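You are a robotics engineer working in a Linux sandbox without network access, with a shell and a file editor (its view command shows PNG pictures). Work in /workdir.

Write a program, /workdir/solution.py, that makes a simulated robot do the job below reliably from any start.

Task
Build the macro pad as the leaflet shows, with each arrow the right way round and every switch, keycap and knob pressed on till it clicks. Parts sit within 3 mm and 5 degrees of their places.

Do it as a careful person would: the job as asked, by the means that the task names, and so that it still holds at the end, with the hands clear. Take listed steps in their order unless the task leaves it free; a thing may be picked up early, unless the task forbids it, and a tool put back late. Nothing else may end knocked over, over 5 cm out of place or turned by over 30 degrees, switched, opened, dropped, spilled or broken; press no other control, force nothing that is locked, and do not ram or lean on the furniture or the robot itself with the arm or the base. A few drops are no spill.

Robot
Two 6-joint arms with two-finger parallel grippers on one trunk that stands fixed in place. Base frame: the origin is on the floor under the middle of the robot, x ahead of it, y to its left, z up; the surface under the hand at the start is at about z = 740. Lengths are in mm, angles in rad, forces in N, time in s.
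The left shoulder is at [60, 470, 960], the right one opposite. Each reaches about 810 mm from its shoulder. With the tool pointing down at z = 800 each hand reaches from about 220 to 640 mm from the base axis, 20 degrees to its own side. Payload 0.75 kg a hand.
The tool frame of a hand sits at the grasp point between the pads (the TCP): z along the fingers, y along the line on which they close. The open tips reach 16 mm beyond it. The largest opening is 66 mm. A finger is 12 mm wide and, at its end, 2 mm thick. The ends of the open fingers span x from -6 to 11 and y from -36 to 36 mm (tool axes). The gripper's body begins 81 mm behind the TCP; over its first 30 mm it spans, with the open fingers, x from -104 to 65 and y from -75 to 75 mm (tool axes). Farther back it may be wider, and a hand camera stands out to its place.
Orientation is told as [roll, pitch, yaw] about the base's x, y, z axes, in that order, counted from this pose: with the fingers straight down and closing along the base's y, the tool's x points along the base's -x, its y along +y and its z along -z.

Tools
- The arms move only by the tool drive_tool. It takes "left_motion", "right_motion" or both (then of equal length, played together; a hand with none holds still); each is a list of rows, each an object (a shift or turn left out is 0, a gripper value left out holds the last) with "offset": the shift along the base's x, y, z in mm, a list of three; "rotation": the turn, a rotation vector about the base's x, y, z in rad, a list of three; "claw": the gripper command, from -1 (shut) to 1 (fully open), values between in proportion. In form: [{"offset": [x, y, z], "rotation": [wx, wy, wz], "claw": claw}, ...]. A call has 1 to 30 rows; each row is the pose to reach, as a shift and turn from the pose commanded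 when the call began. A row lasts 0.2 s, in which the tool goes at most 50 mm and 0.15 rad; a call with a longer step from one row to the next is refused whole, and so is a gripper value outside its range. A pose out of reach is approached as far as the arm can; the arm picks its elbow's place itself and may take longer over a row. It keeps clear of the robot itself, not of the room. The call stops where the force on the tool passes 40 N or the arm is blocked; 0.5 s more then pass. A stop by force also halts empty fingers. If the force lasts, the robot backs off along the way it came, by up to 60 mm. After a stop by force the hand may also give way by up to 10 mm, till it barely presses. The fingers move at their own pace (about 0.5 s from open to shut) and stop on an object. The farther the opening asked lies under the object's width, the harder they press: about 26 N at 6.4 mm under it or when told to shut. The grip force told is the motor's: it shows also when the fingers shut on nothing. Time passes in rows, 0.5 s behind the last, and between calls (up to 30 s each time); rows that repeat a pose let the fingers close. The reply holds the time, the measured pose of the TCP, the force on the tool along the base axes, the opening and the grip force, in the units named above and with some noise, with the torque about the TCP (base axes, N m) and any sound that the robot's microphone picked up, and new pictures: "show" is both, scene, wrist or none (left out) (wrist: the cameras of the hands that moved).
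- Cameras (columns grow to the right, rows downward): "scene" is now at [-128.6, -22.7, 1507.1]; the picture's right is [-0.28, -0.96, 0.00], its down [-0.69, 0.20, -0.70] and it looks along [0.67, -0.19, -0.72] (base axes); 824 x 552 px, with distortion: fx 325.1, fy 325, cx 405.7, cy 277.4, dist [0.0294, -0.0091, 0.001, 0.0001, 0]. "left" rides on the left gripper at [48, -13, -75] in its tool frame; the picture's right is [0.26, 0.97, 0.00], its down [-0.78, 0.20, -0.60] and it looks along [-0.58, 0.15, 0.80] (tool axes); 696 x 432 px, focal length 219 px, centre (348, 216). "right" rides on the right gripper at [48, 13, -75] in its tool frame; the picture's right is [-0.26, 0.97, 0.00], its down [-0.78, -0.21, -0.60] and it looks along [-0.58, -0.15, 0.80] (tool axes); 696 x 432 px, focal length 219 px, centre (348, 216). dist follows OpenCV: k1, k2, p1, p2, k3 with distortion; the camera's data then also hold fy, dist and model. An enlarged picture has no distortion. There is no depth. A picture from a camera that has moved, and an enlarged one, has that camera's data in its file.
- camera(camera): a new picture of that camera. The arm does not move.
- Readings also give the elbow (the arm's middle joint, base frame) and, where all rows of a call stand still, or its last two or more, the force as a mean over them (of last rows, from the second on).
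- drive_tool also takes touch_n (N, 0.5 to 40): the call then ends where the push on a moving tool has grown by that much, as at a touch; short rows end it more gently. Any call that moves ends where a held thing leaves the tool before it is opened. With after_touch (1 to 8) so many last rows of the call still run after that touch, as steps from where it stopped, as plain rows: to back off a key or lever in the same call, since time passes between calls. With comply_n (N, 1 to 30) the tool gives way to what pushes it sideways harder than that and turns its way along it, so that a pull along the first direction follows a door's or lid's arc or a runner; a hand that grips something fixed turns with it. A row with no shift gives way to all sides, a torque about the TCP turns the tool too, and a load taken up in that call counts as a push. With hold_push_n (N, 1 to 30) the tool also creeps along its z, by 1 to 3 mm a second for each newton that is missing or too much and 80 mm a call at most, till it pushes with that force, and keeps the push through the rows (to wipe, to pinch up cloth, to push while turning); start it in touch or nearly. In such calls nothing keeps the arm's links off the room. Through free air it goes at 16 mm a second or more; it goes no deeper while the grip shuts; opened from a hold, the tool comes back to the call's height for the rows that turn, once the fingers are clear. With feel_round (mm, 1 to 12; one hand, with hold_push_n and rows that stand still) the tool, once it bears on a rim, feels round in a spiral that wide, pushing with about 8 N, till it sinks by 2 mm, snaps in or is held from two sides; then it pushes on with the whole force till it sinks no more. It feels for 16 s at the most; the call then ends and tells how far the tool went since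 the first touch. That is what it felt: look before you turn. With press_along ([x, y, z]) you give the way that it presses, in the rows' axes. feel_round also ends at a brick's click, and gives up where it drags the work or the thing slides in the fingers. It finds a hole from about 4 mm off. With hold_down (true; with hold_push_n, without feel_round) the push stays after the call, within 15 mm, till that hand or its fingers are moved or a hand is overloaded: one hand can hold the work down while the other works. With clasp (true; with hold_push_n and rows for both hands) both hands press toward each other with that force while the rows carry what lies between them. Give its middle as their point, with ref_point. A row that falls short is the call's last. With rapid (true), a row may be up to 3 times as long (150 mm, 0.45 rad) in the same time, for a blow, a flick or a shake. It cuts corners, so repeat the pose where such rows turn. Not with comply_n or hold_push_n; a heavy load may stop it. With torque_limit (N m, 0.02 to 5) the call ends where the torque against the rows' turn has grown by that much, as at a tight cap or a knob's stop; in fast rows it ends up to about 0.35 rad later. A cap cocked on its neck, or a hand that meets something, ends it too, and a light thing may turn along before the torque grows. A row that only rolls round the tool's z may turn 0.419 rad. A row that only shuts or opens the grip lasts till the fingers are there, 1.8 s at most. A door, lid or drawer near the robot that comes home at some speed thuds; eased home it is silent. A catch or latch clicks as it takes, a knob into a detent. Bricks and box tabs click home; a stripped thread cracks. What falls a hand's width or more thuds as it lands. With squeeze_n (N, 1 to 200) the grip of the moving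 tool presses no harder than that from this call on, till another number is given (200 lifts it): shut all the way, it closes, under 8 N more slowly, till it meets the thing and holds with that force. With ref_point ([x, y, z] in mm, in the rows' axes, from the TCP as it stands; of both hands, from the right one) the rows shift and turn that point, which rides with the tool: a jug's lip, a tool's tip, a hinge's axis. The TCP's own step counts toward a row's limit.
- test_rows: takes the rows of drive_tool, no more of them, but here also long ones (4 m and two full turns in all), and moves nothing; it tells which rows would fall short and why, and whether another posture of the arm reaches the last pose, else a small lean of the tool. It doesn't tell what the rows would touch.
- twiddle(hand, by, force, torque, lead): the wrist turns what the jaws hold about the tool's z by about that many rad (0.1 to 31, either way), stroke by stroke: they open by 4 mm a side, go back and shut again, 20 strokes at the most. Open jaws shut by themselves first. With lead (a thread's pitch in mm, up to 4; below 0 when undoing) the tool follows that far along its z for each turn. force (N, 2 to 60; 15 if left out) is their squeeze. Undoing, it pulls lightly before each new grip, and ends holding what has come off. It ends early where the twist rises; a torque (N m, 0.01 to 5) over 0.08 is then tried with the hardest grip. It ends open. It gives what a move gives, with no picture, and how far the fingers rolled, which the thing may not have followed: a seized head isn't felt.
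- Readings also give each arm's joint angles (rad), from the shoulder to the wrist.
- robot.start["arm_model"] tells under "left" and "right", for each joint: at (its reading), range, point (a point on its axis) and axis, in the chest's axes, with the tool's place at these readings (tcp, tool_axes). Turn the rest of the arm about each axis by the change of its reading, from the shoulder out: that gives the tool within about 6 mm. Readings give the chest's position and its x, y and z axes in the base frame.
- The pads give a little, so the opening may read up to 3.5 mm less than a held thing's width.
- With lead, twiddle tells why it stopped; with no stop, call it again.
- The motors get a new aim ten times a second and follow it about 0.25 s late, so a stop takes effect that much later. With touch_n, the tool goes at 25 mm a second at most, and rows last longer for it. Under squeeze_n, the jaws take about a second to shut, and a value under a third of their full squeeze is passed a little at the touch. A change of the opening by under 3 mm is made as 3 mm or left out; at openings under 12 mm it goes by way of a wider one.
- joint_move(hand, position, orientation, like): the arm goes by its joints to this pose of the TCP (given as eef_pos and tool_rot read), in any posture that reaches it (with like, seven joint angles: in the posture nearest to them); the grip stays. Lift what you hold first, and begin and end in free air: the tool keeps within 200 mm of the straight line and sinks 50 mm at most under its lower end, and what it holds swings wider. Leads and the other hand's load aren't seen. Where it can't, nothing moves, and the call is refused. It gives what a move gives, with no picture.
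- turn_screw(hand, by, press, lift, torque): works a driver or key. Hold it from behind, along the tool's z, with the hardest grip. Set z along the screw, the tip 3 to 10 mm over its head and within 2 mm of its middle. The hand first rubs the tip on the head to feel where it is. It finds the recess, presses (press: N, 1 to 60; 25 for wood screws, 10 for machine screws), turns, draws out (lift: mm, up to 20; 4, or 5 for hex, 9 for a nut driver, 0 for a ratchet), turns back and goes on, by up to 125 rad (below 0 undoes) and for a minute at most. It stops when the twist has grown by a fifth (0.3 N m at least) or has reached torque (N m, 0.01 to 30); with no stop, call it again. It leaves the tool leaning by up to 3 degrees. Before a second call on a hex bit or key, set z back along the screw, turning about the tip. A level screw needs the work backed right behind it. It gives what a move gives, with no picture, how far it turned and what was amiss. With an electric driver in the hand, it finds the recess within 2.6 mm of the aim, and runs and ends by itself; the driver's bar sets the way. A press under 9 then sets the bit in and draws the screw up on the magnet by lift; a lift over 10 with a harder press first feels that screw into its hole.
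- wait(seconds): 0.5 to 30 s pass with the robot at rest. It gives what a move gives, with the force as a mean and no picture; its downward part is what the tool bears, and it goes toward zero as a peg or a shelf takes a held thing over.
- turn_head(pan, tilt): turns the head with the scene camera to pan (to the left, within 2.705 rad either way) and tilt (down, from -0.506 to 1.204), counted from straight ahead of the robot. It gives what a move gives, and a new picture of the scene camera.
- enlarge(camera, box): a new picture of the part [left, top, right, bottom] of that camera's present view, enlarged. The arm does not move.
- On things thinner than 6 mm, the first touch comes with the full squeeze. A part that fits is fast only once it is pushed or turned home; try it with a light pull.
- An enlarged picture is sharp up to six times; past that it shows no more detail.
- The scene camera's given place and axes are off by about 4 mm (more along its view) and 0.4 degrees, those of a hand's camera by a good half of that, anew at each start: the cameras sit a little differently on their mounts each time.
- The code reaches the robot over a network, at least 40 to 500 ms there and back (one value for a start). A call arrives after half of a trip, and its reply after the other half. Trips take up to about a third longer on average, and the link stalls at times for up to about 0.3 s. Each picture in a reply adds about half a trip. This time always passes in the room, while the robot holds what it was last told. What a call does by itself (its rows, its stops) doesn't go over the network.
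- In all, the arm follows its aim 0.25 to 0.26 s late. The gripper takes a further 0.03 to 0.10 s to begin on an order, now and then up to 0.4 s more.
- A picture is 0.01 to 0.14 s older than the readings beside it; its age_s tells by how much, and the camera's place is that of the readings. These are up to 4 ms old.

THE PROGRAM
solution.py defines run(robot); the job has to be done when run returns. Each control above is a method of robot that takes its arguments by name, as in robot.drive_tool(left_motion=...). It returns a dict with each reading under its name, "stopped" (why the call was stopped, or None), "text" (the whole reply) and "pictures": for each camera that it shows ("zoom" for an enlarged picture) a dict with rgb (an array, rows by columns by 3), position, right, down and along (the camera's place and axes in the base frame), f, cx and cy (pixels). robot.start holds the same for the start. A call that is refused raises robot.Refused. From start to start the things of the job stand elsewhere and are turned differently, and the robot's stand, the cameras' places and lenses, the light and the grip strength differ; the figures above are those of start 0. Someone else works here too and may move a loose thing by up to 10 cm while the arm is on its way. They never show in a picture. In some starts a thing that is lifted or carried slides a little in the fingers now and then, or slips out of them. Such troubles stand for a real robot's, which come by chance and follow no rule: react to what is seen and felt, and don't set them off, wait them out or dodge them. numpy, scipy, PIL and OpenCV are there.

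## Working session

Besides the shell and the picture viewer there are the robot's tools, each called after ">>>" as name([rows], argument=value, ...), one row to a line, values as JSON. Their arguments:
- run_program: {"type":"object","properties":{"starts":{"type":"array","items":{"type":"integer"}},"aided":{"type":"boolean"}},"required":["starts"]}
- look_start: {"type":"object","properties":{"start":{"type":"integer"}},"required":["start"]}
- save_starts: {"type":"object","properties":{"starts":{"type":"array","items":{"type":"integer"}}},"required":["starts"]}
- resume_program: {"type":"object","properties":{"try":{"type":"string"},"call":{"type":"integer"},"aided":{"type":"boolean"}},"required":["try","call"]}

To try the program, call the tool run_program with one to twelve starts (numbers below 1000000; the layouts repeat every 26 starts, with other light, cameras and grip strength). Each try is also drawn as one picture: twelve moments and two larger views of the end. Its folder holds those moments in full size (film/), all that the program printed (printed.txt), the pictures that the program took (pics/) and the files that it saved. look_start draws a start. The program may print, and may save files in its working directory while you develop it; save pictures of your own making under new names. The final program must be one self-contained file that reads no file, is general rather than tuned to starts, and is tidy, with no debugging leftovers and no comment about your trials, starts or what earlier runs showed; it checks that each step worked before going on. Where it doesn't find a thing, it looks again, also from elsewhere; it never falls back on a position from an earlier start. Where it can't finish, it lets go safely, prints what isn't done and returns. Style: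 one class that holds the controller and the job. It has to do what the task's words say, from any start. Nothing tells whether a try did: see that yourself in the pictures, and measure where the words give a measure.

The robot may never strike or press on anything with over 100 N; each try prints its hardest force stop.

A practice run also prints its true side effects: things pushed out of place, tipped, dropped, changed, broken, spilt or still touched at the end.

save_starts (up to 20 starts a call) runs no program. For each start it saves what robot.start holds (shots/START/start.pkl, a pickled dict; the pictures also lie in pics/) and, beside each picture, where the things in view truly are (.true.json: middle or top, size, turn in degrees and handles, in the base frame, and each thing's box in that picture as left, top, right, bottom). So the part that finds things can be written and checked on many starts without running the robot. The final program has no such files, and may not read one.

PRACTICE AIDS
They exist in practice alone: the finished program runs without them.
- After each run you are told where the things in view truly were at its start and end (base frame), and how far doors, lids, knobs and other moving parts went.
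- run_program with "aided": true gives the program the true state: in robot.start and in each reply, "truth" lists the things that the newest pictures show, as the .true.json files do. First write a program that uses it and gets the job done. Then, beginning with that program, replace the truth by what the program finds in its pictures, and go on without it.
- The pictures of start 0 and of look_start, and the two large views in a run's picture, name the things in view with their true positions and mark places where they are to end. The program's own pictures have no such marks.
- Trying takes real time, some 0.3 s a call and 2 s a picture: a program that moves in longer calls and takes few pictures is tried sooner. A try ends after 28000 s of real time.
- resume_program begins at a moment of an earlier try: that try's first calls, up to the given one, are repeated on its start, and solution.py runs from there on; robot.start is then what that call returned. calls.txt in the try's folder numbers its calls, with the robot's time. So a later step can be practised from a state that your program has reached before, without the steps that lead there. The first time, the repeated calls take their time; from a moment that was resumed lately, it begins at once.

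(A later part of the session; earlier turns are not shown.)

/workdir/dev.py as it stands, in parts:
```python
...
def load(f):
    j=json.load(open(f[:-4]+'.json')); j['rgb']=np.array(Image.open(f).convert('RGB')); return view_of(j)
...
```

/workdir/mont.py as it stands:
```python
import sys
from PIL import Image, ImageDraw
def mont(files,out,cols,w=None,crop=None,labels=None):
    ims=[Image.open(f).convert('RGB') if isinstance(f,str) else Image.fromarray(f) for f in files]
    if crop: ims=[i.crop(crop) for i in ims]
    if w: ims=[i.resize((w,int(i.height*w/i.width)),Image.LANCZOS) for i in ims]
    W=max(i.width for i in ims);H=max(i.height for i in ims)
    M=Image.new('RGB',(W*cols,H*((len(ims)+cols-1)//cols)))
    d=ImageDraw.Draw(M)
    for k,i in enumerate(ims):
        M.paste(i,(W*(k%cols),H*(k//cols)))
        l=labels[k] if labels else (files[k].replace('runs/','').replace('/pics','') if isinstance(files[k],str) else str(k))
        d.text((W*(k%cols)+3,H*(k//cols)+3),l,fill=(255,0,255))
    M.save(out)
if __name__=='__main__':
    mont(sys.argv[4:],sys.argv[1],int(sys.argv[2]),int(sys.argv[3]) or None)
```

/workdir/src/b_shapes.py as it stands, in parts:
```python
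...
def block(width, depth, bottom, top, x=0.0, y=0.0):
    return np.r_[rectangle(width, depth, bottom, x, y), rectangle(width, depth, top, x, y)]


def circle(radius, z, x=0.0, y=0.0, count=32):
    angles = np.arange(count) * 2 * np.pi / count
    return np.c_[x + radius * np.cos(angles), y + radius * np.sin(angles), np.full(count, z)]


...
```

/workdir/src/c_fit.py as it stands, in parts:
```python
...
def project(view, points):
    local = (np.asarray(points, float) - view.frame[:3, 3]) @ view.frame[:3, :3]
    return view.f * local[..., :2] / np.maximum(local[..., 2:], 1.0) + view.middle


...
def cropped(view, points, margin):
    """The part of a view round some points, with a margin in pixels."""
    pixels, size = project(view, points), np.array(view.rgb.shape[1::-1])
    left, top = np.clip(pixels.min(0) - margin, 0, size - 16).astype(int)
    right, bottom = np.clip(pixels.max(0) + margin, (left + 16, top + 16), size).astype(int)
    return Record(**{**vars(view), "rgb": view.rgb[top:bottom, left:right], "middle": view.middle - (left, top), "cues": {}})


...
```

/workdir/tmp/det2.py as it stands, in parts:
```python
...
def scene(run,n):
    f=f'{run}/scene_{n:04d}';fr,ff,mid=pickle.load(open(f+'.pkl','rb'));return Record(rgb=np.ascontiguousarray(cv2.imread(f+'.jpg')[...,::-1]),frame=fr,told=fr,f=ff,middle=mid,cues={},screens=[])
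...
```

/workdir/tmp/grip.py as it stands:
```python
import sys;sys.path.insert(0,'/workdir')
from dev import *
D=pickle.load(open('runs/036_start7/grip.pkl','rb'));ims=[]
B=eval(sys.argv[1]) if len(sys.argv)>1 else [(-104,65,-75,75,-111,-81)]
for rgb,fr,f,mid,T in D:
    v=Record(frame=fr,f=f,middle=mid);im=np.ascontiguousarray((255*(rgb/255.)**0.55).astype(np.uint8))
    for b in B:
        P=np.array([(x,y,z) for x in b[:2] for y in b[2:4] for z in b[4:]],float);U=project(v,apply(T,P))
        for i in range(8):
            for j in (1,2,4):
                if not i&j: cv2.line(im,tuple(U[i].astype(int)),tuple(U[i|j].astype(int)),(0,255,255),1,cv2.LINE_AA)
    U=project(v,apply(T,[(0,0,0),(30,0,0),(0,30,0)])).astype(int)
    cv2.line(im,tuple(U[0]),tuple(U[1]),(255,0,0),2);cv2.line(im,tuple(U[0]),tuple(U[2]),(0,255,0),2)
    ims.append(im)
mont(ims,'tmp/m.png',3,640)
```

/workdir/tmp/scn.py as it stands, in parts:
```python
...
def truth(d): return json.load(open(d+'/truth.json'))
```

View /workdir/tmp/m.png

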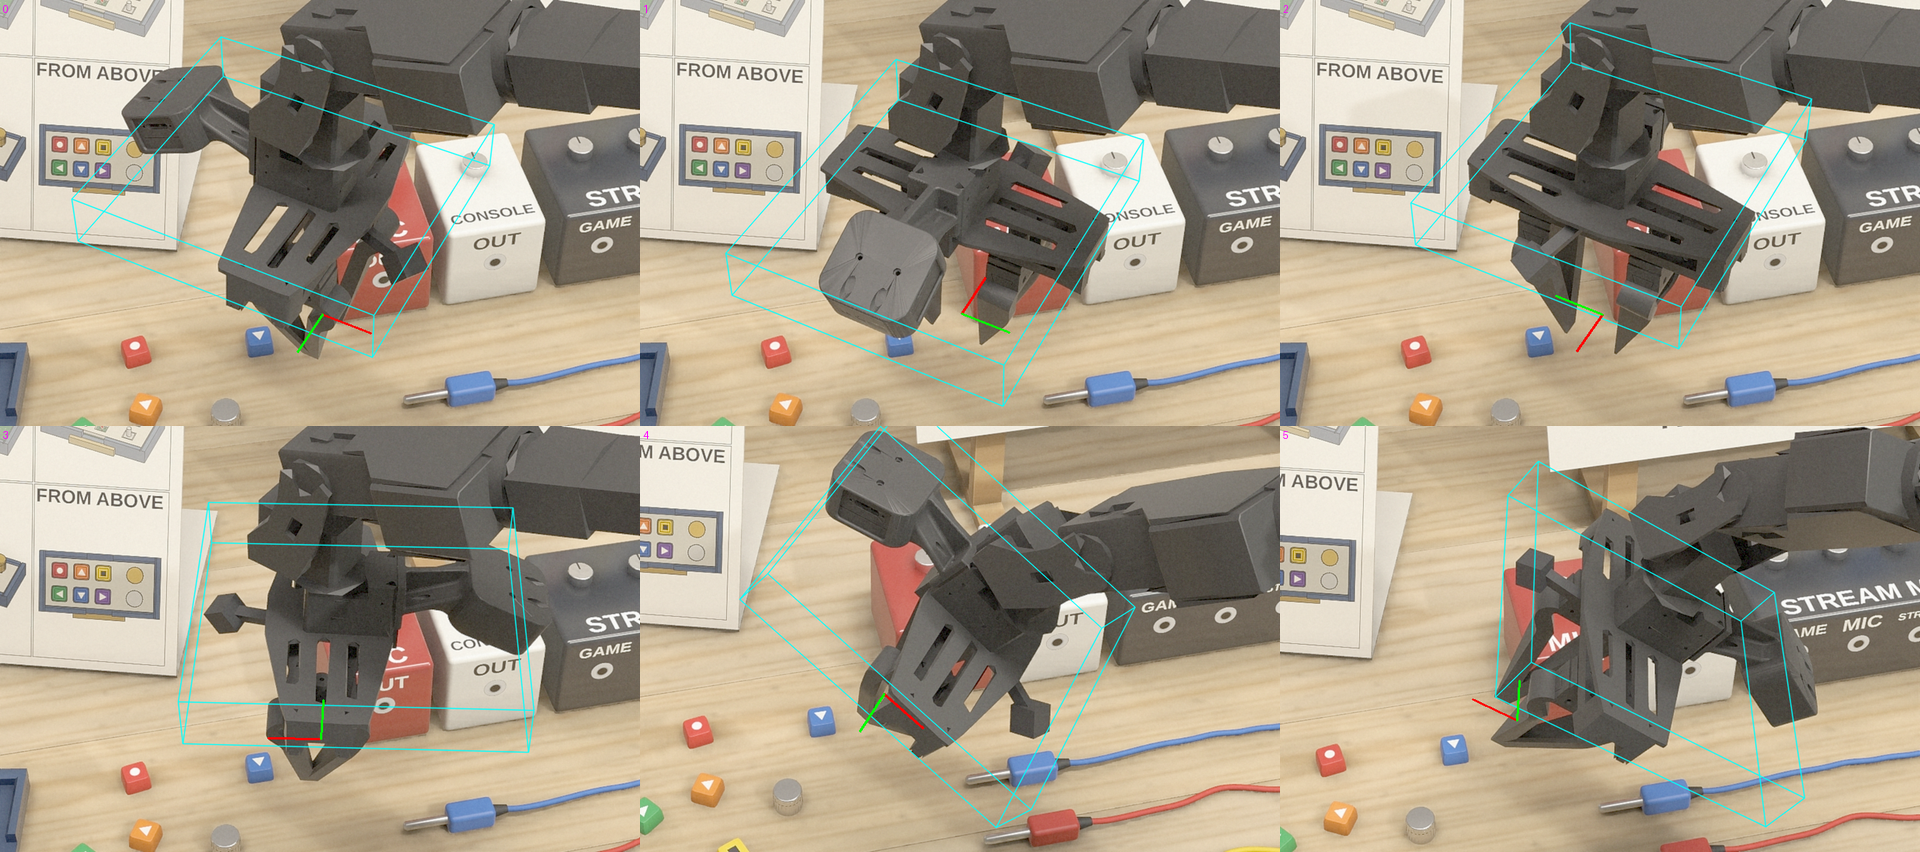

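```bash
cd /workdir && python3 - <<'E'
import sys;sys.path.insert(0,'/workdir/tmp')
from det2 import *
ims=[]
for run,n in (('runs/035_start6',476),('runs/035_start11',376)):
    v=scene(run,n);c=cropped(v,np.array([600.,-170,750])+block(200,240,-10,90),0);im=np.ascontiguousarray(c.rgb)
    for x in range(500,701,20):
        for y in range(-260,-99,20):
            u=project(c,(x,y,740));cv2.circle(im,tuple(u.astype(int)),2,(0,255,255) if x%100 and y%100 else (255,0,255),-1)
    ims.append(im);print(im.shape,c.frame[:3,3])
    pickle.dump((c.frame,c.f,c.middle),open(f'tmp/cv{n}.pkl','wb'))
mont(ims,'tmp/m.png',2,ims[0].shape[1])
E
python3 tmp/grip.py "[(-20,20,-75,75,-105,-81),(-104,-62,-23,23,-145,-100),(45,65,3,23,-95,-73)]"; cp tmp/m.png tmp/m2.png; python3 - <<'E'
import sys;sys.path.insert(0,'/workdir/tmp')
from det2 import *
ims=[]
for run,n in (('runs/035_start6',476),('runs/035_start11',376)):
    v=scene(run,n);c=cropped(v,np.array([600.,-170,750])+block(200,240,-10,90),0);im=np.ascontiguousarray(c.rgb)
    for x in range(500,701,20):
        for y in range(-260,-99,20):
            u=project(c,(x,y,740));cv2.circle(im,tuple(u.astype(int)),2,(0,255,255) if x%100 and y%100 else (255,0,255),-1)
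    ims.append(im)
mont(ims,'tmp/m.png',2,ims[0].shape[1])
E
```

```text
(513, 666, 3) [-126.554   -4.997 1503.879]
(517, 681, 3) [-133.506   -1.412 1509.09 ]
```

View /workdir/tmp/m.png

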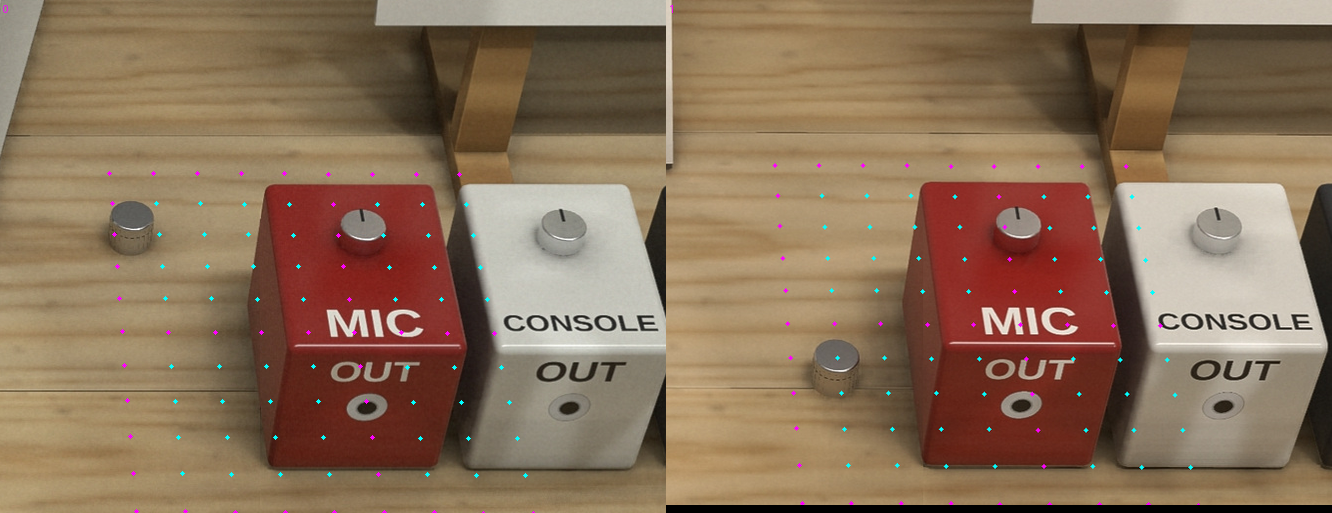

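```bash
cd /workdir && for a in "0 283" "7 134" "7 332" "9 392"; do set -- $a; grep -B9 "!! $2 " runs/035_start$1/log.txt | grep -v '  fit\|drv' | cut -c1-130; echo; done; python3 - <<'E'
import sys;sys.path.insert(0,'/workdir')
from dev import *
L=[]
for f in glob.glob('runs/035_start*/ck_*.ck'):
    d=pickle.load(open(f,'rb'));L+=[h.lag for h in d['hands']]
print(np.percentile(np.abs(L),[50,90,99],axis=0)*1000)
E
```

```text
      rel 276 [-2.7 -0.8  2.7  5.6 -5.7 -0.1] F [0.9 0.8 1.8] o 17.2
      rel 277 [-1.1 -1.9  4.7  5.9 -5.7 -0.1] F [-0.2  0.3  1.2] o 17.2
      rel 278 [-2.1 -2.5 -0.4  5.9 -5.7 -0.1] F [0.3 0.5 1.5] o 17.2
      rel 279 [ 1.4  1.2 -0.5  5.9 -5.6 -0.2] F [-4.  -5.3  2.1] o 17.2
      rel 280 [ 1.   0.7 -2.3  0.3 -0.3 -0.1] F [-3.3 -2.4  1.4] o 17.2
      rel 281 [ 1.1  0.7  0.1 -0.2  0.3 -0.2] F [-3.8 -2.2  8.2] o 17.2
   !! 282 None heard: snap
      rel 282 [ 0.6  0.4 -1.1 -0.1  0.4 -0.2] F [ 2.6  2.8 18.2] o 17.2
[282 550s] pressed yellow True
   !! 283 stopped in row 2 (right hand): the force on the tool passed its limit at 40 N (the readings are from after the stop); th

[127 253s] feel switch span 527 q [ 0.76  0.83  1.24  0.02  1.08 -0.53] tilt 0.01
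      rel 128 [ 2.3 -1.9  3.6 -5.9 -5.8  0.3] F [-0.3 -0.3  1.7] o 12.0
      rel 129 [ 2.4 -1.3  0.3 -6.  -5.8  0.1] F [-0.3  0.5  4.8] o 12.0
      rel 130 [-2.  -0.6 -1.5 -6.  -5.5  0.2] F [ 4.5 -2.7 -1.1] o 12.0
      rel 131 [-0.6 -1.4 -2.7 -0.1 -0.  -0.3] F [-2.9  2.   1. ] o 12.0
      rel 132 [-0.9 -0.9  0.9  0.2  0.1 -0.1] F [-1.5  1.9 10.2] o 12.0
   !! 133 None heard: snap
      rel 133 [-0.9 -1.2 -0.3  0.1 -0.  -0.1] F [ 0.5 -0.8 20.7] o 12.0
[133 269s] pressed switch True
   !! 134 stopped in row 2 (left hand): the force on the tool passed its limit at 40 N (the readings are from after the stop); the

      rel 325 [ 2.3 -2.4  1.7  5.7  5.4  0. ] F [-0.3 -1.4  0.9] o 17.4
      rel 326 [ 0.7 -1.5  3.7  5.8  5.7  0.2] F [0.7 0.6 0.7] o 17.4
      rel 327 [ 0.3 -0.8  0.4  6.   5.8  0.2] F [ 0.7 -2.   2.1] o 17.4
      rel 328 [-1.1  1.6 -0.5  5.5  5.9 -0. ] F [-5.6  3.3  1.8] o 17.4
      rel 329 [-0.9  1.  -1.5 -0.1  0.1 -0. ] F [-3.9  3.2  3.5] o 17.4
      rel 330 [-0.8  1.   1.  -0.1 -0.1  0.2] F [-1.5  2.3  8.8] o 17.4
   !! 331 None heard: snap
      rel 331 [-0.3  0.2 -0.1  0.  -0.7  0.6] F [ 4.  -2.5 17.8] o 17.4
[331 708s] pressed blue True
   !! 332 stopped in row 2 (left hand): the force on the tool passed its limit at 40 N (the readings are from after the stop); the

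      rel 383 [ 0.1 -2.1  4.7 -5.6 -5.8 -0.3] F [-2.3  2.5  1.7] o 12.2
      rel 384 [ 0.9 -0.4  3.6 -5.6 -5.7 -0.1] F [-2.6  2.3  0.4] o 12.2
      rel 385 [ 2.3 -3.2  0.5 -5.8 -5.7 -0.1] F [-2.5  3.8  2.6] o 12.2
      rel 386 [-1.7 -1.3  0.  -6.  -5.4  0.3] F [ 4.4 -3.6  4.2] o 12.2
      rel 387 [-1.8 -2.9  0.4 -0.4 -0.   0.1] F [-4.2  4.5  4.2] o 12.2
      rel 388 [-0.9 -0.7  0.9  0.7 -0.2 -0.4] F [-3.4  4.4 10.8] o 12.2
      rel 389 [-0.6 -1.  -0.   0.7 -0.  -0.3] F [-6.9  9.5 14.8] o 12.2
      rel 390 [-0.1 -0.1 -1.6  0.9 -0.6 -0.6] F [ 1.2 -1.2 21.4] o 12.2
      rel 391 [ 0.2  0.4 -2.2  1.  -1.3 -1.1] F [ 1.2 -1.8 29.6] o 12.2
   !! 392 stopped in row 3 (left hand): the force on the tool passed its limit at 40 N (the readings are from after the stop); the

[[ 0.668  1.224  2.337  1.116  2.216  1.321]
 [ 1.667  2.963  6.077  2.456  4.704  3.254]
 [ 3.488  7.36  10.912  4.231  7.216  6.034]]
```

```bash
cd /workdir && cat tmp/ins.py; python3 tmp/ins.py s- runs/035_start* | cut -c1-250 | head -50
```

```text
import sys,re
kind=sys.argv[1]
for run in sys.argv[2:]:
    cur=None
    for l in open(run+'/log.txt'):
        m=re.search(r'feel (\w+) span (\d+).*tilt (\S+)',l)
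        if m: cur=[m.group(1),m.group(2),m.group(3),[]]
        m=re.search(r'rel (\d+) \[(.*?)\] F \[(.*?)\]',l)
        if m and cur: v=[float(x) for x in m.group(2).split()];f=[float(x) for x in m.group(3).split()];cur[3].append((int(m.group(1)),v,f))
        m=re.search(r'pressed (\w+) (\w+)',l)
        if m and cur:
            k={'switch':'s','gold':'k','silver':'k'}.get(cur[0],'c')
            if k==kind[0] and (len(kind)==1 or (kind[1]=='+')==(m.group(2)=='True')):
                R=cur[3];i=[j for j,r in enumerate(R) if abs(r[1][3])+abs(r[1][4])>4][-1]
                print(run[-7:],R[i][0],cur[0][:3],cur[2],m.group(2)[0],' | '.join(f'{r[1][0]:.1f} {r[1][1]:.1f} {r[1][2]:.1f} ({(r[2][0]**2+r[2][1]**2)**.5:.0f},{r[2][2]:.0f})' for r in R[i-1:]))
            cur=None
_start1 122 swi 0.16 F 2.0 2.2 0.5 (0,5) | 1.2 -1.3 0.2 (3,3) | 2.1 -1.8 0.5 (4,5) | 2.2 -1.8 5.4 (3,10)
_start1 194 swi 0.3 F 1.9 1.4 0.6 (0,3) | 0.9 -1.7 0.2 (4,2) | 2.5 -2.4 0.4 (5,3) | 2.7 -2.4 5.2 (4,11)
_start1 205 swi 0.31 F 2.0 2.4 0.6 (1,4) | 0.7 -2.0 0.5 (2,1) | 3.3 -2.0 0.5 (6,4) | 3.5 -2.0 5.2 (5,10)
_start1 215 swi 0.3 F 2.0 1.5 0.5 (2,4) | 1.0 -1.7 0.2 (5,3) | 2.8 -1.8 0.4 (6,4) | 2.9 -1.7 5.1 (0,10)
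_start1 226 swi 0.3 F 1.2 1.9 0.6 (1,3) | 1.3 -1.8 0.4 (4,0) | 2.9 -1.9 0.4 (5,4) | 3.0 -1.8 5.2 (3,9)
_start8 185 swi 0.01 F -2.0 1.7 1.3 (3,5) | 1.7 2.7 1.4 (4,2) | 2.1 3.5 1.5 (6,5) | 2.3 3.7 6.3 (4,8)
_start8 244 swi 0.3 F 2.5 -1.5 0.1 (1,4) | 1.5 0.8 0.0 (5,3) | 2.9 0.7 0.1 (5,2) | 3.0 0.6 4.9 (0,8)
_start9 161 swi 0.31 F -1.2 -3.5 0.9 (1,4) | -3.4 1.8 0.2 (2,4) | -4.5 1.4 0.6 (4,2) | -3.9 1.2 5.0 (3,8)
_start9 204 swi 0.31 F -0.6 -1.3 0.3 (3,5) | -2.9 1.4 0.1 (5,3) | -5.0 1.1 0.3 (6,5) | -4.5 0.4 3.7 (7,13) | -5.0 0.2 3.7 (8,13)
_start9 219 swi 0.19 F -1.4 -2.4 0.3 (2,2) | -0.6 1.7 0.2 (3,-1) | -2.4 0.1 0.5 (4,2) | -2.1 -0.1 5.2 (1,10)
_start9 229 swi 0.18 F -2.4 -0.6 0.1 (2,3) | -2.8 2.1 -0.1 (6,3) | -4.1 3.5 0.2 (3,2) | -3.7 3.3 4.9 (4,7)
_start9 238 swi 0.19 F -1.7 -2.4 0.2 (4,4) | -1.1 1.6 -0.2 (2,-0) | -2.7 1.9 0.0 (5,2) | -3.5 1.3 4.6 (8,12)
_start9 249 swi 0.19 F -1.6 -1.6 0.0 (3,4) | -1.8 1.3 -0.3 (2,1) | -2.5 0.6 -0.1 (5,3) | -2.7 0.2 4.7 (6,10)
_start9 268 swi 0.18 F -1.3 -1.8 0.0 (1,4) | -2.3 2.5 0.5 (5,3) | -3.8 4.1 -0.2 (6,3) | -3.7 3.9 4.5 (4,9)
_start9 279 swi 0.18 F -1.9 -3.5 0.3 (1,5) | -1.4 1.8 -0.1 (7,2) | -3.5 3.0 0.0 (6,3) | -3.3 2.8 4.7 (1,11)
_start9 290 swi 0.21 F -2.6 -1.1 0.0 (2,3) | -3.1 1.5 -0.2 (2,0) | -6.0 5.3 -0.2 (6,4) | -6.4 4.8 4.6 (7,12)
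_start9 299 swi 0.21 F -1.2 -2.7 -0.0 (2,2) | -1.6 2.2 0.3 (5,0) | -3.2 3.0 -0.4 (5,2) | -3.2 2.8 4.3 (3,10)
_start9 310 swi 0.21 F -1.0 -0.9 -0.3 (5,3) | -1.1 1.6 -0.3 (2,-2) | -2.2 -0.9 0.0 (6,-0) | -2.1 -1.1 4.6 (5,8)
_start9 358 swi 0.3 F 2.8 -1.3 0.7 (0,2) | -1.4 -2.4 0.3 (3,0) | -1.6 -3.2 0.3 (5,2) | -1.4 -3.2 5.1 (3,10)
_start9 410 swi 0.47 F 1.3 -4.0 0.3 (4,-0) | -0.3 1.8 -3.1 (2,-0) | -0.4 0.6 -3.3 (6,0) | -0.4 1.7 -0.2 (2,11) | -0.0 1.6 -0.5 (0,22) | 0.2 1.9 -0.6 (6,28) | 0.2 2.2 -0.6 (5,30)
_start9 424 swi 0.46 F 4.5 -4.9 4.3 (0,1) | -0.4 2.5 -3.5 (2,-1) | 0.0 0.6 -3.4 (5,1) | 0.4 1.9 -1.2 (4,12) | 0.9 2.0 -1.4 (3,22) | 0.9 2.4 -1.6 (2,26) | 0.9 2.6 -1.6 (7,32)
_start9 439 swi 0.28 F 1.6 -1.3 -1.9 (2,2) | -1.2 0.2 -2.4 (2,-1) | 0.6 -1.6 -2.1 (6,1) | -0.1 -0.8 -1.2 (2,7) | 0.3 -0.8 -1.8 (4,20) | 0.3 -0.3 -2.0 (1,24) | 0.4 -0.3 -1.9 (3,34)
```

```bash
cd /workdir && cat tmp/rel.py; python3 tmp/rel.py runs/035_start9 | cut -c1-200 | head -40
```

```text
import sys;sys.path.insert(0,'/workdir')
from dev import *
NAMES={120:('key switch',7.7),67:('keycap',5.6),96:('keycap',5.6),68:('keycap',5.6),128:('knob',7.9)}
out={}
for run in sys.argv[1:]:
    T={};F={}
    for l in open(run+'/truth.jsonl'): n,t=json.loads(l);T[n]=t
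    for l in open(run+'/fits.jsonl'): r=json.loads(l);F.setdefault(r[0],[]).append(r[1:])
    for n,fs in F.items():
        if len(fs)!=2 or n+1 not in F or F[n+1][-1][0]<200 or fs[0][0] not in NAMES or n+1 not in T: continue
        pad=np.array(F[n+1][-1][2]);c=[k for k in T[n+1] if k['name']=='switch plate']
        if not c: continue
        P=flat(*c[0]['centre'][:2],740,np.radians(c[0]['yaw']))
        m,sc,fr,_=fs[0]
        name,h=NAMES[m];e=apply(inverse(pad)@np.array(fr),(0,0,h))
        ts=[apply(inverse(P),k['centre']) for k in T[n+1] if name in k['name']]
        if not ts: continue
        t=min(ts,key=lambda t:norm(t-e));cam=inverse(pad)[:3,3]-e;cam[2]=0;cam/=norm(cam);d=e-t
        if norm(d)<8: out.setdefault((name,run[-7:]),[]).append([d@cam,d@np.cross(UP,cam),d[2],sc,F[n+1][-1][1]])
for k,v in sorted(out.items()): print(k,len(v),'mean',np.mean(v,0).round(2),'sd',np.std(v,0).round(2)[:3])
('key switch', '_start9') 25 mean [-0.23 -0.01 -0.47  0.62  0.65] sd [1.03 0.59 1.48]
('keycap', '_start9') 5 mean [ 0.71  0.23 -0.34  0.69  0.61] sd [0.65 0.43 0.23]
```

```bash
cd /workdir && awk '/take switch/{c++} c==4' runs/035_start9/log.txt | grep -v drv | head -60 | cut -c1-150
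```

```text
[328 593s] take switch left 2 -0.3 cost 2.6 at [471.  87. 740.] 139 tilt 0 stop None
     fit 330 120 0.67 364 [ 0.9  0.4  0.5  0.   0.1 -0.3] sd [3.1 3.1 0.6 0.3 0.3 4.1]
     fit 335 120 0.72 289 [ 0.  -0.2  0.5  0.2 -0.2 -0.1] sd [0.5 1.  0.6 1.7 0.9 0.9]
     fit 335 120 0.72 289 [ 0.  -0.2  0.6  0.2 -0.2 -0.2] sd [ 1.2  3.7  3.  11.1  3.9  5.5]
    load [-0.3 -0.  -0.4 -0.2  0.2  0.2] 
     fit 336 474 0.59 1422 [ 0.7  0.5 -0.6 -0.1  0.1 -0. ] sd [2.4 2.3 0.7 0.3 0.3 1.2]
[336 604s] feel switch span 555 q [ 0.93  0.95  1.03  0.12  0.89 -0.48] tilt 0.31
      rel 337 [-1.6 -2.8  3.5 -5.6  5.6  0.2] F [ 0.3 -1.7  1.2] o 12.2
      rel 338 [-2.9 -2.4  5.7 -5.9  5.8  0.2] F [ 0.5 -0.5  0.2] o 12.2
      rel 339 [-3.2 -2.1  3.  -5.8  5.6 -0. ] F [-0.1 -1.   1.8] o 12.2
      rel 340 [-2.6 -2.   0.1 -5.8  5.8  0. ] F [-1.   0.1  5.8] o 12.2
      rel 341 [ 1.1  2.3 -2.3 -5.5  5.9 -0.1] F [ 3.1 -2.7  0.4] o 12.2
      rel 342 [ 0.6  2.3 -3.  -0.2  0.2 -0.5] F [-3.6  3.1  1.6] o 12.2
   !! 343 None heard: snap
      rel 343 [ 0.8  2.   0.3 -0.2  0.2 -0.3] F [ 4.8 -3.4 11.8] o 12.2
[343 621s] pressed switch True
```

```bash
cd /workdir && awk '/take switch/{c++} c==3' runs/035_start9/log.txt | grep -v drv | head -64 | cut -c1-150; python3 - <<'E'
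import json
for l in open('/workdir/runs/035_start9/truth.jsonl'):
    n,t=json.loads(l)
    if n in (200,201,202,216,217,226,227,235,236,237,246,247,265,266): print(n,[(x['name'][:8],x['centre'],x['yaw'],x['tilt']) for x in t if x['centre'][2]>749 and ('switch' in x['name'] or 'board' in x['name'] or 'case' in x['name'])])
E
```

```text
[192 356s] take switch left 2 -0.3 cost 2.7 at [379.  90. 740.] 86 tilt 0 stop None
     fit 194 120 0.68 382 [1.3 0.9 0.5 0.1 0.1 0.5] sd [2.4 2.3 0.7 0.3 0.3 4.1]
     fit 198 120 0.72 270 [ 0.8 -2.3  1.   0.2 -1.4  0.1] sd [0.5 1.  0.6 1.7 0.9 0.9]
     fit 198 120 0.63 276 [ 0.9 -2.3  0.9  0.4 -1.9  0.7] sd [ 1.3  3.8  3.  11.1  3.9  5.5]
    load [-2.6  0.2 -0.2 -1.4 -0.2  0.3] 
     fit 199 474 0.62 1416 [-0.6  0.6 -0.6 -0.1 -0.1 -0.2] sd [2.3 2.3 0.6 0.3 0.3 1.2]
[199 366s] feel switch span 553 q [ 0.92  0.95  1.04  0.14  0.89 -0.5 ] tilt 0.31
      rel 200 [-0.6 -2.1  1.7 -5.5  5.6 -0.1] F [-2.5  2.8  0.6] o 12.2
      rel 201 [-2.9 -1.9  7.1 -5.8  5.9  0.2] F [-0.1 -0.3  1. ] o 12.2
      rel 202 [-1.2 -1.9  5.3 -6.   5.7  0. ] F [-0.4  1.   0.9] o 12.2
      rel 203 [-0.6 -1.3  0.3 -5.7  5.4 -0.2] F [-2.   2.4  5. ] o 12.2
      rel 204 [-2.9  1.4  0.1 -5.4  6.2  0.1] F [ 3.3 -3.5  3. ] o 12.2
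      rel 205 [-5.   1.1  0.3 -0.   0.5 -0.2] F [-3.7  4.1  4.7] o 12.2
      rel 206 [-4.5  0.4  3.7 -0.3 -0.6 -0.1] F [-4.6  5.1 12.9] o 12.2
      rel 207 [-5.   0.2  3.7 -0.3 -0.5 -0.1] F [-4.1  6.3 13.2] o 12.2
[207 384s] pressed switch False
     fit 210 120 0.63 266 [ 1.1 -3.6  1.3 -5.6 -1.8 -0.1] sd [0.5 1.  0.6 1.7 0.9 0.9]
     fit 210 120 0.7 270 [ 0.8 -3.   2.2 -6.7 -2.3 -0.1] sd [ 1.3  3.8  3.  11.1  3.9  5.5]
    load [-3.6 -0.  -1.2 -0.5 -7.   0.4] SLID
     fit 211 474 0.63 1428 [ 0.4 -0.6  0.1  0.1  0.1  0.1] sd [2.3 2.3 0.6 0.2 0.3 1.2]
     fit 213 120 0.67 266 [ 0.1 -0.1 -0.2  0.1  0.   0.2] sd [0.5 1.  0.5 1.7 0.9 0.9]
     fit 213 120 0.68 265 [ 0.1 -0.2 -0.3  0.1 -0.   0.2] sd [ 1.1  3.5  3.  11.1  3.8  5.7]
    load [-0.1  0.   0.2  0.   0.1 -0.2] 
     fit 214 474 0.65 1334 [-0.2  0.   0.1 -0.  -0.  -0. ] sd [2.3 2.3 0.7 0.2 0.3 1.2]
[214 390s] feel switch span 576 q [ 0.95  1.04  0.83  0.05  1.1  -0.41] tilt 0.19
      rel 215 [-0.7 -0.6  0.7 -5.6  5.4 -0.1] F [-0.5  0.8  1.5] o 12.2
      rel 216 [-2.1 -0.7  3.7 -5.5  5.6  0.2] F [-0.4 -0.5  1.4] o 12.2
      rel 217 [-2.1 -2.8  3.7 -5.9  5.7 -0.2] F [-1.   0.   1.1] o 12.2
      rel 218 [-1.4 -2.4  0.3 -5.7  5.7 -0.2] F [-1.5  1.9  2.5] o 12.2
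      rel 219 [-0.6  1.7  0.2 -5.5  5.9  0.2] F [ 2.8 -1.8 -0.6] o 12.2
      rel 220 [-2.4  0.1  0.5 -0.1  0.7 -0.1] F [-2.6  3.   1.8] o 12.2
      rel 221 [-2.1 -0.1  5.2  0.1  0.1  0.1] F [0.3 0.7 9.6] o 12.2
[221 407s] pressed switch False
     fit 224 120 0.67 264 [ 0.1 -0.2 -0.3 -0.1 -0.1  0.3] sd [0.5 1.  0.5 1.7 0.9 0.9]
     fit 224 120 0.67 263 [ 0.2 -0.3 -0.4  0.  -0.3  0.5] sd [ 1.1  3.5  3.  11.1  3.8  5.6]
    load [-0.2  0.1  0.3 -0.1 -0.1 -0.3] 
     fit 225 474 0.69 1244 [ 0.2  0.   0.2  0.1 -0.1  0.2] sd [2.3 2.3 0.7 0.2 0.3 1.2]
[225 410s] feel switch span 577 q [ 0.95  1.05  0.82  0.04  1.12 -0.41] tilt 0.18
      rel 226 [-1.3 -0.7  4.  -5.9  5.8 -0.2] F [0.1 0.3 0.6] o 12.2
      rel 227 [-2.7 -0.5  2.5 -5.5  5.6  0.4] F [-0.5  0.   0.3] o 12.2
      rel 228 [-2.4 -0.6  0.1 -5.6  5.7  0.1] F [-0.9  1.4  3.4] o 12.2
      rel 229 [-2.8  2.1 -0.1 -5.4  5.9  0.3] F [ 4.8 -4.   2.6] o 12.2
      rel 230 [-4.1  3.5  0.2  0.2  0.2 -0.2] F [-1.8  2.8  1.6] o 12.2
      rel 231 [-3.7  3.3  4.9 -0.  -0.2  0.4] F [-1.7  3.1  7.1] o 12.2
[231 424s] pressed switch False
     fit 234 120 0.72 265 [ 0.1 -0.2 -0.5  0.2  0.   0.1] sd [0.5 1.  0.5 1.7 0.9 0.9]
     fit 234 120 0.73 263 [ 0.2 -0.3 -0.5  0.2 -0.   0.1] sd [ 1.1  3.5  3.  11.1  3.7  5.7]
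    load [-0.2  0.1  0.5 -0.   0.2 -0. ] 
     fit 235 474 0.61 1325 [-0.4 -0.1 -0.2 -0.2  0.3 -0.3] sd [2.3 2.3 0.7 0.2 0.2 1.2]
[235 428s] feel switch span 576 q [ 0.94  1.04  0.83  0.05  1.1  -0.41] tilt 0.19
      rel 236 [-1.2 -2.5  2.3 -5.8  5.6  0.2] F [-0.1 -0.3  0.7] o 12.2
      rel 237 [-1.7 -2.4  0.2 -5.8  5.7  0.1] F [-3.1  2.9  4.5] o 12.2
      rel 238 [-1.1  1.6 -0.2 -5.2  6.   0.1] F [ 1.6  0.7 -0.4] o 12.2
      rel 239 [-2.7  1.9  0.   0.1  0.3 -0.3] F [-3.5  4.   1.8] o 12.2
      rel 240 [-3.5  1.3  4.6 -0.  -0.4  0.1] F [-4.5  6.7 12.2] o 12.2
[240 440s] pressed switch False
     fit 243 120 0.67 268 [ 0.1 -0.2 -0.3 -0.  -0.   0.1] sd [0.5 1.  0.5 1.7 0.9 0.9]
     fit 243 120 0.68 269 [ 0.2 -0.3 -0.5  0.  -0.1  0.1] sd [ 1.1  3.5  3.  11.1  3.8  5.7]
    load [-0.2  0.   0.3 -0.  -0.  -0.1] 
     fit 244 474 0.62 1323 [-0.1 -0.   0.1  0.   0.2  0. ] sd [2.3 2.3 0.6 0.2 0.2 1.2]
[244 444s] feel switch span 577 q [ 0.94  1.05  0.82  0.05  1.12 -0.41] tilt 0.19
      rel 245 [-3.3 -1.   4.2 -5.9  5.9  0.2] F [ 0.7 -0.1  1.8] o 12.2
      rel 246 [-1.9  0.3  4.4 -5.7  5.6 -0.5] F [ 0.3 -0.6  0.5] o 12.2
      rel 247 [-2.4 -1.2  4.7 -5.6  5.7  0.2] F [0.1 0.6 1. ] o 12.2
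200 [('macro pa', [418.0, -4.0, 750.0], 105.0, 0), ('keypad c', [415.0, -5.0, 761.0], 105.0, 0), ('switch p', [415.0, -5.0, 756.0], 105.0, 0), ('key swit', [401.0, -4.0, 762.0], -76.0, 0), ('key swit', [410.0, -28.0, 768.0], -75.0, 9), ('key swit', [427.0, 3.0, 762.0], -76.0, 0)]
201 [('macro pa', [418.0, -4.0, 750.0], 105.0, 0), ('keypad c', [415.0, -5.0, 761.0], 105.0, 0), ('switch p', [415.0, -5.0, 756.0], 105.0, 0), ('key swit', [401.0, -4.0, 762.0], -76.0, 0), ('key swit', [410.0, -30.0, 773.0], -75.0, 9), ('key swit', [427.0, 3.0, 762.0], -76.0, 0)]
202 [('macro pa', [418.0, -4.0, 750.0], 105.0, 0), ('keypad c', [415.0, -5.0, 761.0], 105.0, 0), ('switch p', [415.0, -5.0, 756.0], 105.0, 0), ('key swit', [401.0, -4.0, 762.0], -76.0, 0), ('key swit', [410.0, -29.0, 772.0], -75.0, 9), ('key swit', [427.0, 3.0, 762.0], -76.0, 0)]
216 [('macro pa', [418.0, -4.0, 750.0], 105.0, 0), ('keypad c', [416.0, -5.0, 761.0], 105.0, 0), ('switch p', [416.0, -5.0, 756.0], 105.0, 0), ('key swit', [402.0, -5.0, 762.0], -76.0, 0), ('key swit', [410.0, -30.0, 770.0], -76.0, 8), ('key swit', [428.0, 2.0, 762.0], -76.0, 0)]
217 [('macro pa', [418.0, -4.0, 750.0], 105.0, 0), ('keypad c', [416.0, -5.0, 761.0], 105.0, 0), ('switch p', [416.0, -5.0, 756.0], 105.0, 0), ('key swit', [402.0, -5.0, 762.0], -76.0, 0), ('key swit', [411.0, -30.0, 770.0], -76.0, 9), ('key swit', [428.0, 2.0, 762.0], -76.0, 0)]
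226 [('macro pa', [418.0, -4.0, 750.0], 105.0, 0), ('keypad c', [416.0, -5.0, 761.0], 105.0, 0), ('switch p', [416.0, -5.0, 756.0], 105.0, 0), ('key swit', [402.0, -5.0, 762.0], -76.0, 0), ('key swit', [409.0, -30.0, 771.0], -76.0, 8), ('key swit', [428.0, 2.0, 762.0], -76.0, 0)]
227 [('macro pa', [418.0, -4.0, 750.0], 105.0, 0), ('keypad c', [416.0, -5.0, 761.0], 105.0, 0), ('switch p', [416.0, -5.0, 756.0], 105.0, 0), ('key swit', [402.0, -5.0, 762.0], -76.0, 0), ('key swit', [410.0, -31.0, 769.0], -75.0, 8), ('key swit', [428.0, 2.0, 762.0], -76.0, 0)]
235 [('macro pa', [418.0, -4.0, 750.0], 105.0, 0), ('keypad c', [416.0, -5.0, 761.0], 105.0, 0), ('switch p', [415.0, -5.0, 756.0], 105.0, 0), ('key swit', [402.0, -4.0, 762.0], -76.0, 0), ('key swit', [409.0, -29.0, 787.0], -76.0, 0), ('key swit', [428.0, 2.0, 762.0], -76.0, 0)]
236 [('macro pa', [418.0, -4.0, 750.0], 105.0, 0), ('keypad c', [416.0, -5.0, 761.0], 105.0, 0), ('switch p', [415.0, -5.0, 756.0], 105.0, 0), ('key swit', [402.0, -4.0, 762.0], -76.0, 0), ('key swit', [410.0, -29.0, 769.0], -76.0, 8), ('key swit', [428.0, 2.0, 762.0], -76.0, 0)]
237 [('macro pa', [418.0, -4.0, 750.0], 105.0, 0), ('keypad c', [416.0, -5.0, 761.0], 105.0, 0), ('switch p', [416.0, -5.0, 756.0], 105.0, 0), ('key swit', [402.0, -5.0, 762.0], -76.0, 0), ('key swit', [411.0, -29.0, 767.0], -76.0, 8), ('key swit', [428.0, 2.0, 762.0], -76.0, 0)]
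246 [('macro pa', [418.0, -4.0, 750.0], 105.0, 0), ('keypad c', [416.0, -5.0, 761.0], 105.0, 0), ('switch p', [416.0, -5.0, 756.0], 105.0, 0), ('key swit', [402.0, -5.0, 762.0], -76.0, 0), ('key swit', [408.0, -30.0, 771.0], -76.0, 8), ('key swit', [428.0, 2.0, 762.0], -76.0, 0)]
247 [('macro pa', [418.0, -4.0, 750.0], 105.0, 0), ('keypad c', [416.0, -5.0, 761.0], 105.0, 0), ('switch p', [416.0, -5.0, 756.0], 105.0, 0), ('key swit', [402.0, -5.0, 762.0], -76.0, 0), ('key swit', [410.0, -30.0, 771.0], -75.0, 8), ('key swit', [428.0, 2.0, 762.0], -76.0, 0)]
265 [('macro pa', [418.0, -4.0, 750.0], 105.0, 0), ('keypad c', [416.0, -5.0, 761.0], 105.0, 0), ('switch p', [416.0, -6.0, 756.0], 105.0, 0), ('key swit', [402.0, -5.0, 762.0], -76.0, 0), ('key swit', [407.0, -26.0, 783.0], -75.0, 0), ('key swit', [428.0, 2.0, 762.0], -76.0, 0)]
266 [('macro pa', [418.0, -4.0, 750.0], 105.0, 0), ('keypad c', [416.0, -5.0, 761.0], 105.0, 0), ('switch p', [416.0, -6.0, 756.0], 105.0, 0), ('key swit', [402.0, -5.0, 762.0], -76.0, 0), ('key swit', [410.0, -29.0, 769.0], -75.0, 8), ('key swit', [428.0, 2.0, 762.0], -76.0, 0)]
```

```bash
cd /workdir && python3 tmp/ins.py k runs/035_start* | cut -c1-250; python3 tmp/ins.py c- runs/035_start* | cut -c1-250; python3 tmp/rel.py runs/035_start{0,1,2,6,7,8,11} | cut -c1-140
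```

```text
_start0 337 sil 0.11 T -1.3 -1.9 -0.9 (1,5) | 1.1 2.0 -1.2 (7,2) | 0.9 0.3 -3.5 (4,1) | -0.3 -1.9 0.7 (8,7) | -0.1 -1.3 -1.4 (1,10)
_start0 371 gol 0.28 T 1.7 1.0 -0.6 (0,5) | -2.3 0.2 -1.2 (7,2) | 0.1 0.8 -4.8 (4,1) | 0.2 0.9 0.5 (7,11) | 0.1 0.9 0.3 (2,14) | 0.3 1.1 -2.3 (5,17)
start11 352 gol 0.45 T -0.9 -0.4 -0.2 (2,1) | 3.4 4.9 1.6 (2,1) | 0.1 1.2 -2.2 (2,1) | -4.6 -0.6 0.5 (9,7) | -4.1 0.3 0.1 (2,13) | -4.4 0.4 -2.6 (3,19)
start11 442 sil 0.17 T -3.1 0.6 -1.2 (2,4) | 2.9 0.7 0.3 (8,3) | 1.1 0.9 -4.2 (3,0) | -0.6 1.1 0.3 (3,6) | 0.8 1.2 -0.3 (1,13) | 0.6 1.4 -2.4 (0,18)
_start2 328 gol 0.32 T -0.6 0.9 0.4 (2,0) | 1.7 -1.6 0.3 (9,4) | 1.0 -0.5 -3.8 (5,1) | -1.4 1.4 0.6 (4,8) | -1.4 1.0 0.1 (1,14) | -3.4 1.7 -6.0 (5,16)
_start2 350 sil 0.72 T 0.6 -2.7 -0.2 (3,3) | 0.0 2.4 -0.1 (6,2) | -0.6 0.4 -1.9 (2,2) | -2.6 -5.6 0.7 (9,10) | -2.7 -3.9 0.4 (5,14) | -3.8 -4.7 -2.8 (6,23)
_start6 370 gol 0.03 F -1.4 2.4 -1.3 (1,1) | 2.7 -5.2 0.7 (1,1) | 1.1 0.3 -2.3 (5,2) | 0.1 3.2 3.1 (6,4) | -0.1 3.0 1.1 (1,11) | 0.4 3.0 -1.0 (0,21) | 0.3 3.0 -0.9 (2,28) | 0.4 2.9 -1.0 (1,35)
_start6 384 gol 0.09 F 0.8 1.7 -1.6 (1,4) | 1.1 -1.7 -0.8 (7,1) | 1.2 -0.4 -4.0 (5,0) | 0.6 0.9 1.2 (8,10) | 0.6 0.6 1.2 (2,13) | 0.6 0.4 1.0 (2,20) | 0.6 0.2 0.9 (2,28) | 1.0 0.1 1.1 (3,32)
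_start6 397 gol 0.14 F -1.8 -0.3 -0.2 (1,1) | 2.8 0.4 0.9 (9,4) | 0.8 -0.0 -3.8 (4,1) | -0.7 -0.0 2.4 (7,8) | -0.4 -0.0 2.2 (1,14) | -0.2 -0.1 2.0 (2,21) | -0.2 0.1 2.1 (2,28) | 0.2 0.0 1.9 (3,38)
_start6 412 gol 0.15 F 2.7 0.9 0.0 (1,5) | -1.4 -1.7 0.8 (9,3) | -0.1 -0.5 -3.5 (4,2) | 0.9 0.3 2.9 (6,7) | 0.6 0.2 2.7 (1,13) | 0.6 0.1 2.5 (0,24) | 0.6 0.2 2.5 (3,30) | 0.7 0.2 2.4 (3,36)
_start6 456 gol 0.03 T -1.0 1.8 -0.3 (1,0) | 1.3 -1.6 -0.8 (6,1) | 0.5 0.1 -3.6 (3,1) | 0.1 1.5 2.7 (5,8) | 0.2 1.3 2.5 (1,11) | -0.2 1.4 -3.0 (4,13) | -0.2 2.6 -6.6 (3,26)
_start7 356 gol 0.01 F -1.5 1.8 -1.2 (1,4) | 6.5 0.5 1.8 (2,1) | 3.2 1.8 -0.9 (4,3) | 3.3 1.9 8.8 (3,10)
_start7 365 gol 0.01 F -1.8 1.5 -1.1 (2,3) | 4.7 -3.0 1.9 (2,1) | 2.9 -1.2 -0.3 (3,3) | 3.2 -1.2 9.4 (5,12)
_start7 375 gol 0.01 T -3.0 1.6 -0.9 (3,5) | 1.9 -3.1 -0.2 (6,2) | -0.1 -1.8 -3.5 (3,1) | -1.7 -0.1 0.4 (6,7) | -1.0 -0.8 -0.8 (2,16)
_start7 419 sil 0.12 F 2.3 -1.2 -1.5 (1,1) | -4.5 3.1 1.1 (4,2) | -2.1 0.7 -1.2 (3,3) | -2.1 0.7 8.5 (3,8)
_start7 429 sil 0.11 F 1.1 -0.9 -0.3 (1,2) | -5.1 4.4 2.3 (2,1) | -1.5 1.6 -0.9 (3,2) | -1.6 1.7 8.8 (4,8)
_start7 438 sil 0.11 T 1.5 -1.1 -1.0 (0,4) | -2.2 2.1 0.1 (7,5) | -1.0 1.6 -1.1 (3,2) | 0.1 1.1 3.3 (1,2) | -0.5 1.7 -0.1 (0,9) | -0.1 1.6 -1.3 (2,18)
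_start8 414 sil 0.46 T -1.2 -2.1 -0.6 (3,1) | -0.2 1.3 -0.8 (9,4) | -0.3 0.0 -4.0 (5,1) | -1.8 -1.7 1.3 (5,8) | -1.5 -0.4 1.2 (1,12) | -1.7 -1.0 -0.4 (5,20)
_start8 434 gol 0.32 T 1.0 3.3 0.5 (5,7) | 1.0 -3.3 -0.4 (7,2) | -0.1 -1.1 -2.9 (3,0) | -0.6 1.0 1.9 (5,5) | -0.6 0.1 1.1 (2,13) | -0.6 0.2 -0.1 (3,20)
_start1 289 red 0.44 F -0.4 2.4 0.4 (3,23) | -1.3 2.8 -1.0 (2,29)
_start6 270 ora 0.3 F -1.6 -1.9 0.2 (0,2) | 4.1 2.1 2.3 (4,0) | 1.9 0.6 -0.9 (4,2) | 2.1 0.6 1.7 (3,9) | 1.9 0.2 1.1 (1,20) | 2.1 -0.3 0.4 (5,27) | 2.1 -0.5 0.1 (4,34)
('key switch', '_start0') 6 mean [-0.05 -0.34 -0.08  0.67  0.65] sd [0.39 0.33 0.4 ]
('key switch', '_start1') 11 mean [-0.11  0.04  0.05  0.69  0.67] sd [0.38 0.37 0.29]
('key switch', '_start2') 6 mean [-0.14  0.12 -0.22  0.68  0.64] sd [0.2  0.38 0.42]
('key switch', '_start6') 6 mean [ 0.08 -0.09  0.14  0.66  0.63] sd [0.46 0.3  0.41]
('key switch', '_start7') 6 mean [0.44 0.04 0.24 0.65 0.6 ] sd [0.41 0.22 0.34]
('key switch', '_start8') 8 mean [-0.15  0.12  0.4   0.66  0.62] sd [0.51 0.66 0.54]
('key switch', 'start11') 6 mean [-0.19 -0.05 -0.11  0.67  0.59] sd [0.33 0.2  0.33]
('keycap', '_start0') 6 mean [ 0.14 -0.35 -0.32  0.72  0.64] sd [0.7  0.5  0.32]
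('keycap', '_start1') 7 mean [-0.07  0.18 -0.3   0.67  0.61] sd [0.45 0.41 0.66]
('keycap', '_start2') 6 mean [ 0.06  0.03 -0.18  0.71  0.6 ] sd [0.33 0.49 0.35]
('keycap', '_start6') 7 mean [-0.12 -0.05 -0.44  0.65  0.58] sd [0.59 0.25 0.61]
('keycap', '_start7') 6 mean [ 0.39  0.12 -0.34  0.73  0.66] sd [0.58 0.31 0.44]
('keycap', '_start8') 6 mean [ 0.14  0.19 -0.02  0.75  0.64] sd [0.61 0.24 0.42]
('keycap', 'start11') 6 mean [-0.11  0.09  0.03  0.72  0.65] sd [0.33 0.38 0.35]
```

```bash
cd /workdir && for n in 8 9; do awk '/take switch/{exit} /take (board|plate|case)|laid|rel |load|MISH/' runs/035_start$n/log.txt | cut -c1-130; echo; done | head -90
```

```text
[26 48s] take board left 8 -0.45 cost 3.1 at [370. 129. 752.] -25 tilt 11 stop None
      rel 32 [ 1.8 64.  39.1  0.4 -0.3  0. ] F [-1.2 -0.2  0.8] o 4.6
    load [-0.7 -0.5  0.  -0.  -0.4  0.4] 
      rel 35 [ 1.1 -1.1 24.1 -0.2  0.1  0. ] F [-0.1 -0.5  0.5] o 4.6
    load [-0.6 -0.4  0.   0.2 -0.1  0.5] 
      rel 37 [-0.8  0.8 10.3 -0.1  0.1 -0.2] F [ 0.2 -0.6  0.4] o 4.6
      rel 38 [ 1.2  0.5  9.   0.  -0.3 -0.1] F [-0.9  0.5  2.2] o 4.6
      rel 39 [ 0.6  0.4  8.6  0.4 -0.1  0.3] F [-2.5  2.3  0.6] o 4.6
      rel 40 [-4.4  1.4  3.2 -0.1  0.1 -0.3] F [-3.4  2.1  6.3] o 4.6
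[44 80s] laid board [-4.3 -0.4  4.2  0.7  4.2 -0. ] False
    load [ 0.   0.2  0.1 -0.2  0.4 -0.2] 
    load [-0.2 -0.1 -0.3  0.5  0.4  0. ] 
[74 143s] take case left 2 -0.45 cost 63.3 at [519. -12. 740.] 75 tilt 0 stop (array([406., -11.]), 98)
[84 161s] take board left 8 -0.45 cost 2.7 at [520. -16. 753.] 76 tilt 4 stop None
[86 166s] MISHAP the board is not where it was
[96 174s] take board left 7 -0.15 cost 37.0 at [420.  -8. 754.] 105 tilt 4 stop None
[98 187s] laid board [-2.9 -0.4  5.1  0.5  4.2 -0.1] False
      rel 103 [ 1.3 61.2 40.8 -0.2 -0.2 -0.1] F [ 1.2 -0.5  0.9] o 4.6
    load [-1.  -0.1 -0.6  0.9 -1.2 -0. ] 
      rel 106 [ 2.2 -0.2 20.9  0.1 -0.1  0.1] F [-0.7 -0.2  0.7] o 4.6
    load [-1.4  0.5  2.2  0.6  0.   0.1] SLID
      rel 108 [-0.3 -0.3 11.1  0.2 -0.1  0.3] F [-0.2 -0.7  0.8] o 4.6
      rel 109 [-0.6 -0.5 -0.8  0.2 -0.   0.1] F [ 0.4 -0.6  0.9] o 4.6
[113 211s] laid board [ 0.3  0.6  0.1  1.   0.3 -0. ] True
[121 217s] take plate right 1 0.3 cost 2.1 at [330. -87. 754.] -90 tilt 0 stop None
      rel 128 [ 1.  62.5 42.1 -0.1 -0.2  0.2] F [0.9 1.3 1.4] o 55.1
    load [ 0.8  0.1  0.4 -0.4  0.1 -0.1] 
      rel 131 [ 2.3 -2.4 24.3 -6.7 -3.1 -0.1] F [ 0.1  0.3 -0.4] o 55.1
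    load [ 0.8  0.1  0.3 -0.4  0.1 -0.1] 
      rel 133 [ 2.  -1.7  8.4 -6.5 -2.8  0.1] F [-2.3 -2.2  0.8] o 55.1
      rel 134 [-0.8  0.8  0.5  0.3  0.2 -0. ] F [-6.6 -7.9  4.6] o 55.1
[138 256s] laid plate [ 0.4 -0.6 -0.2  0.4 -0.3  0. ] True
```

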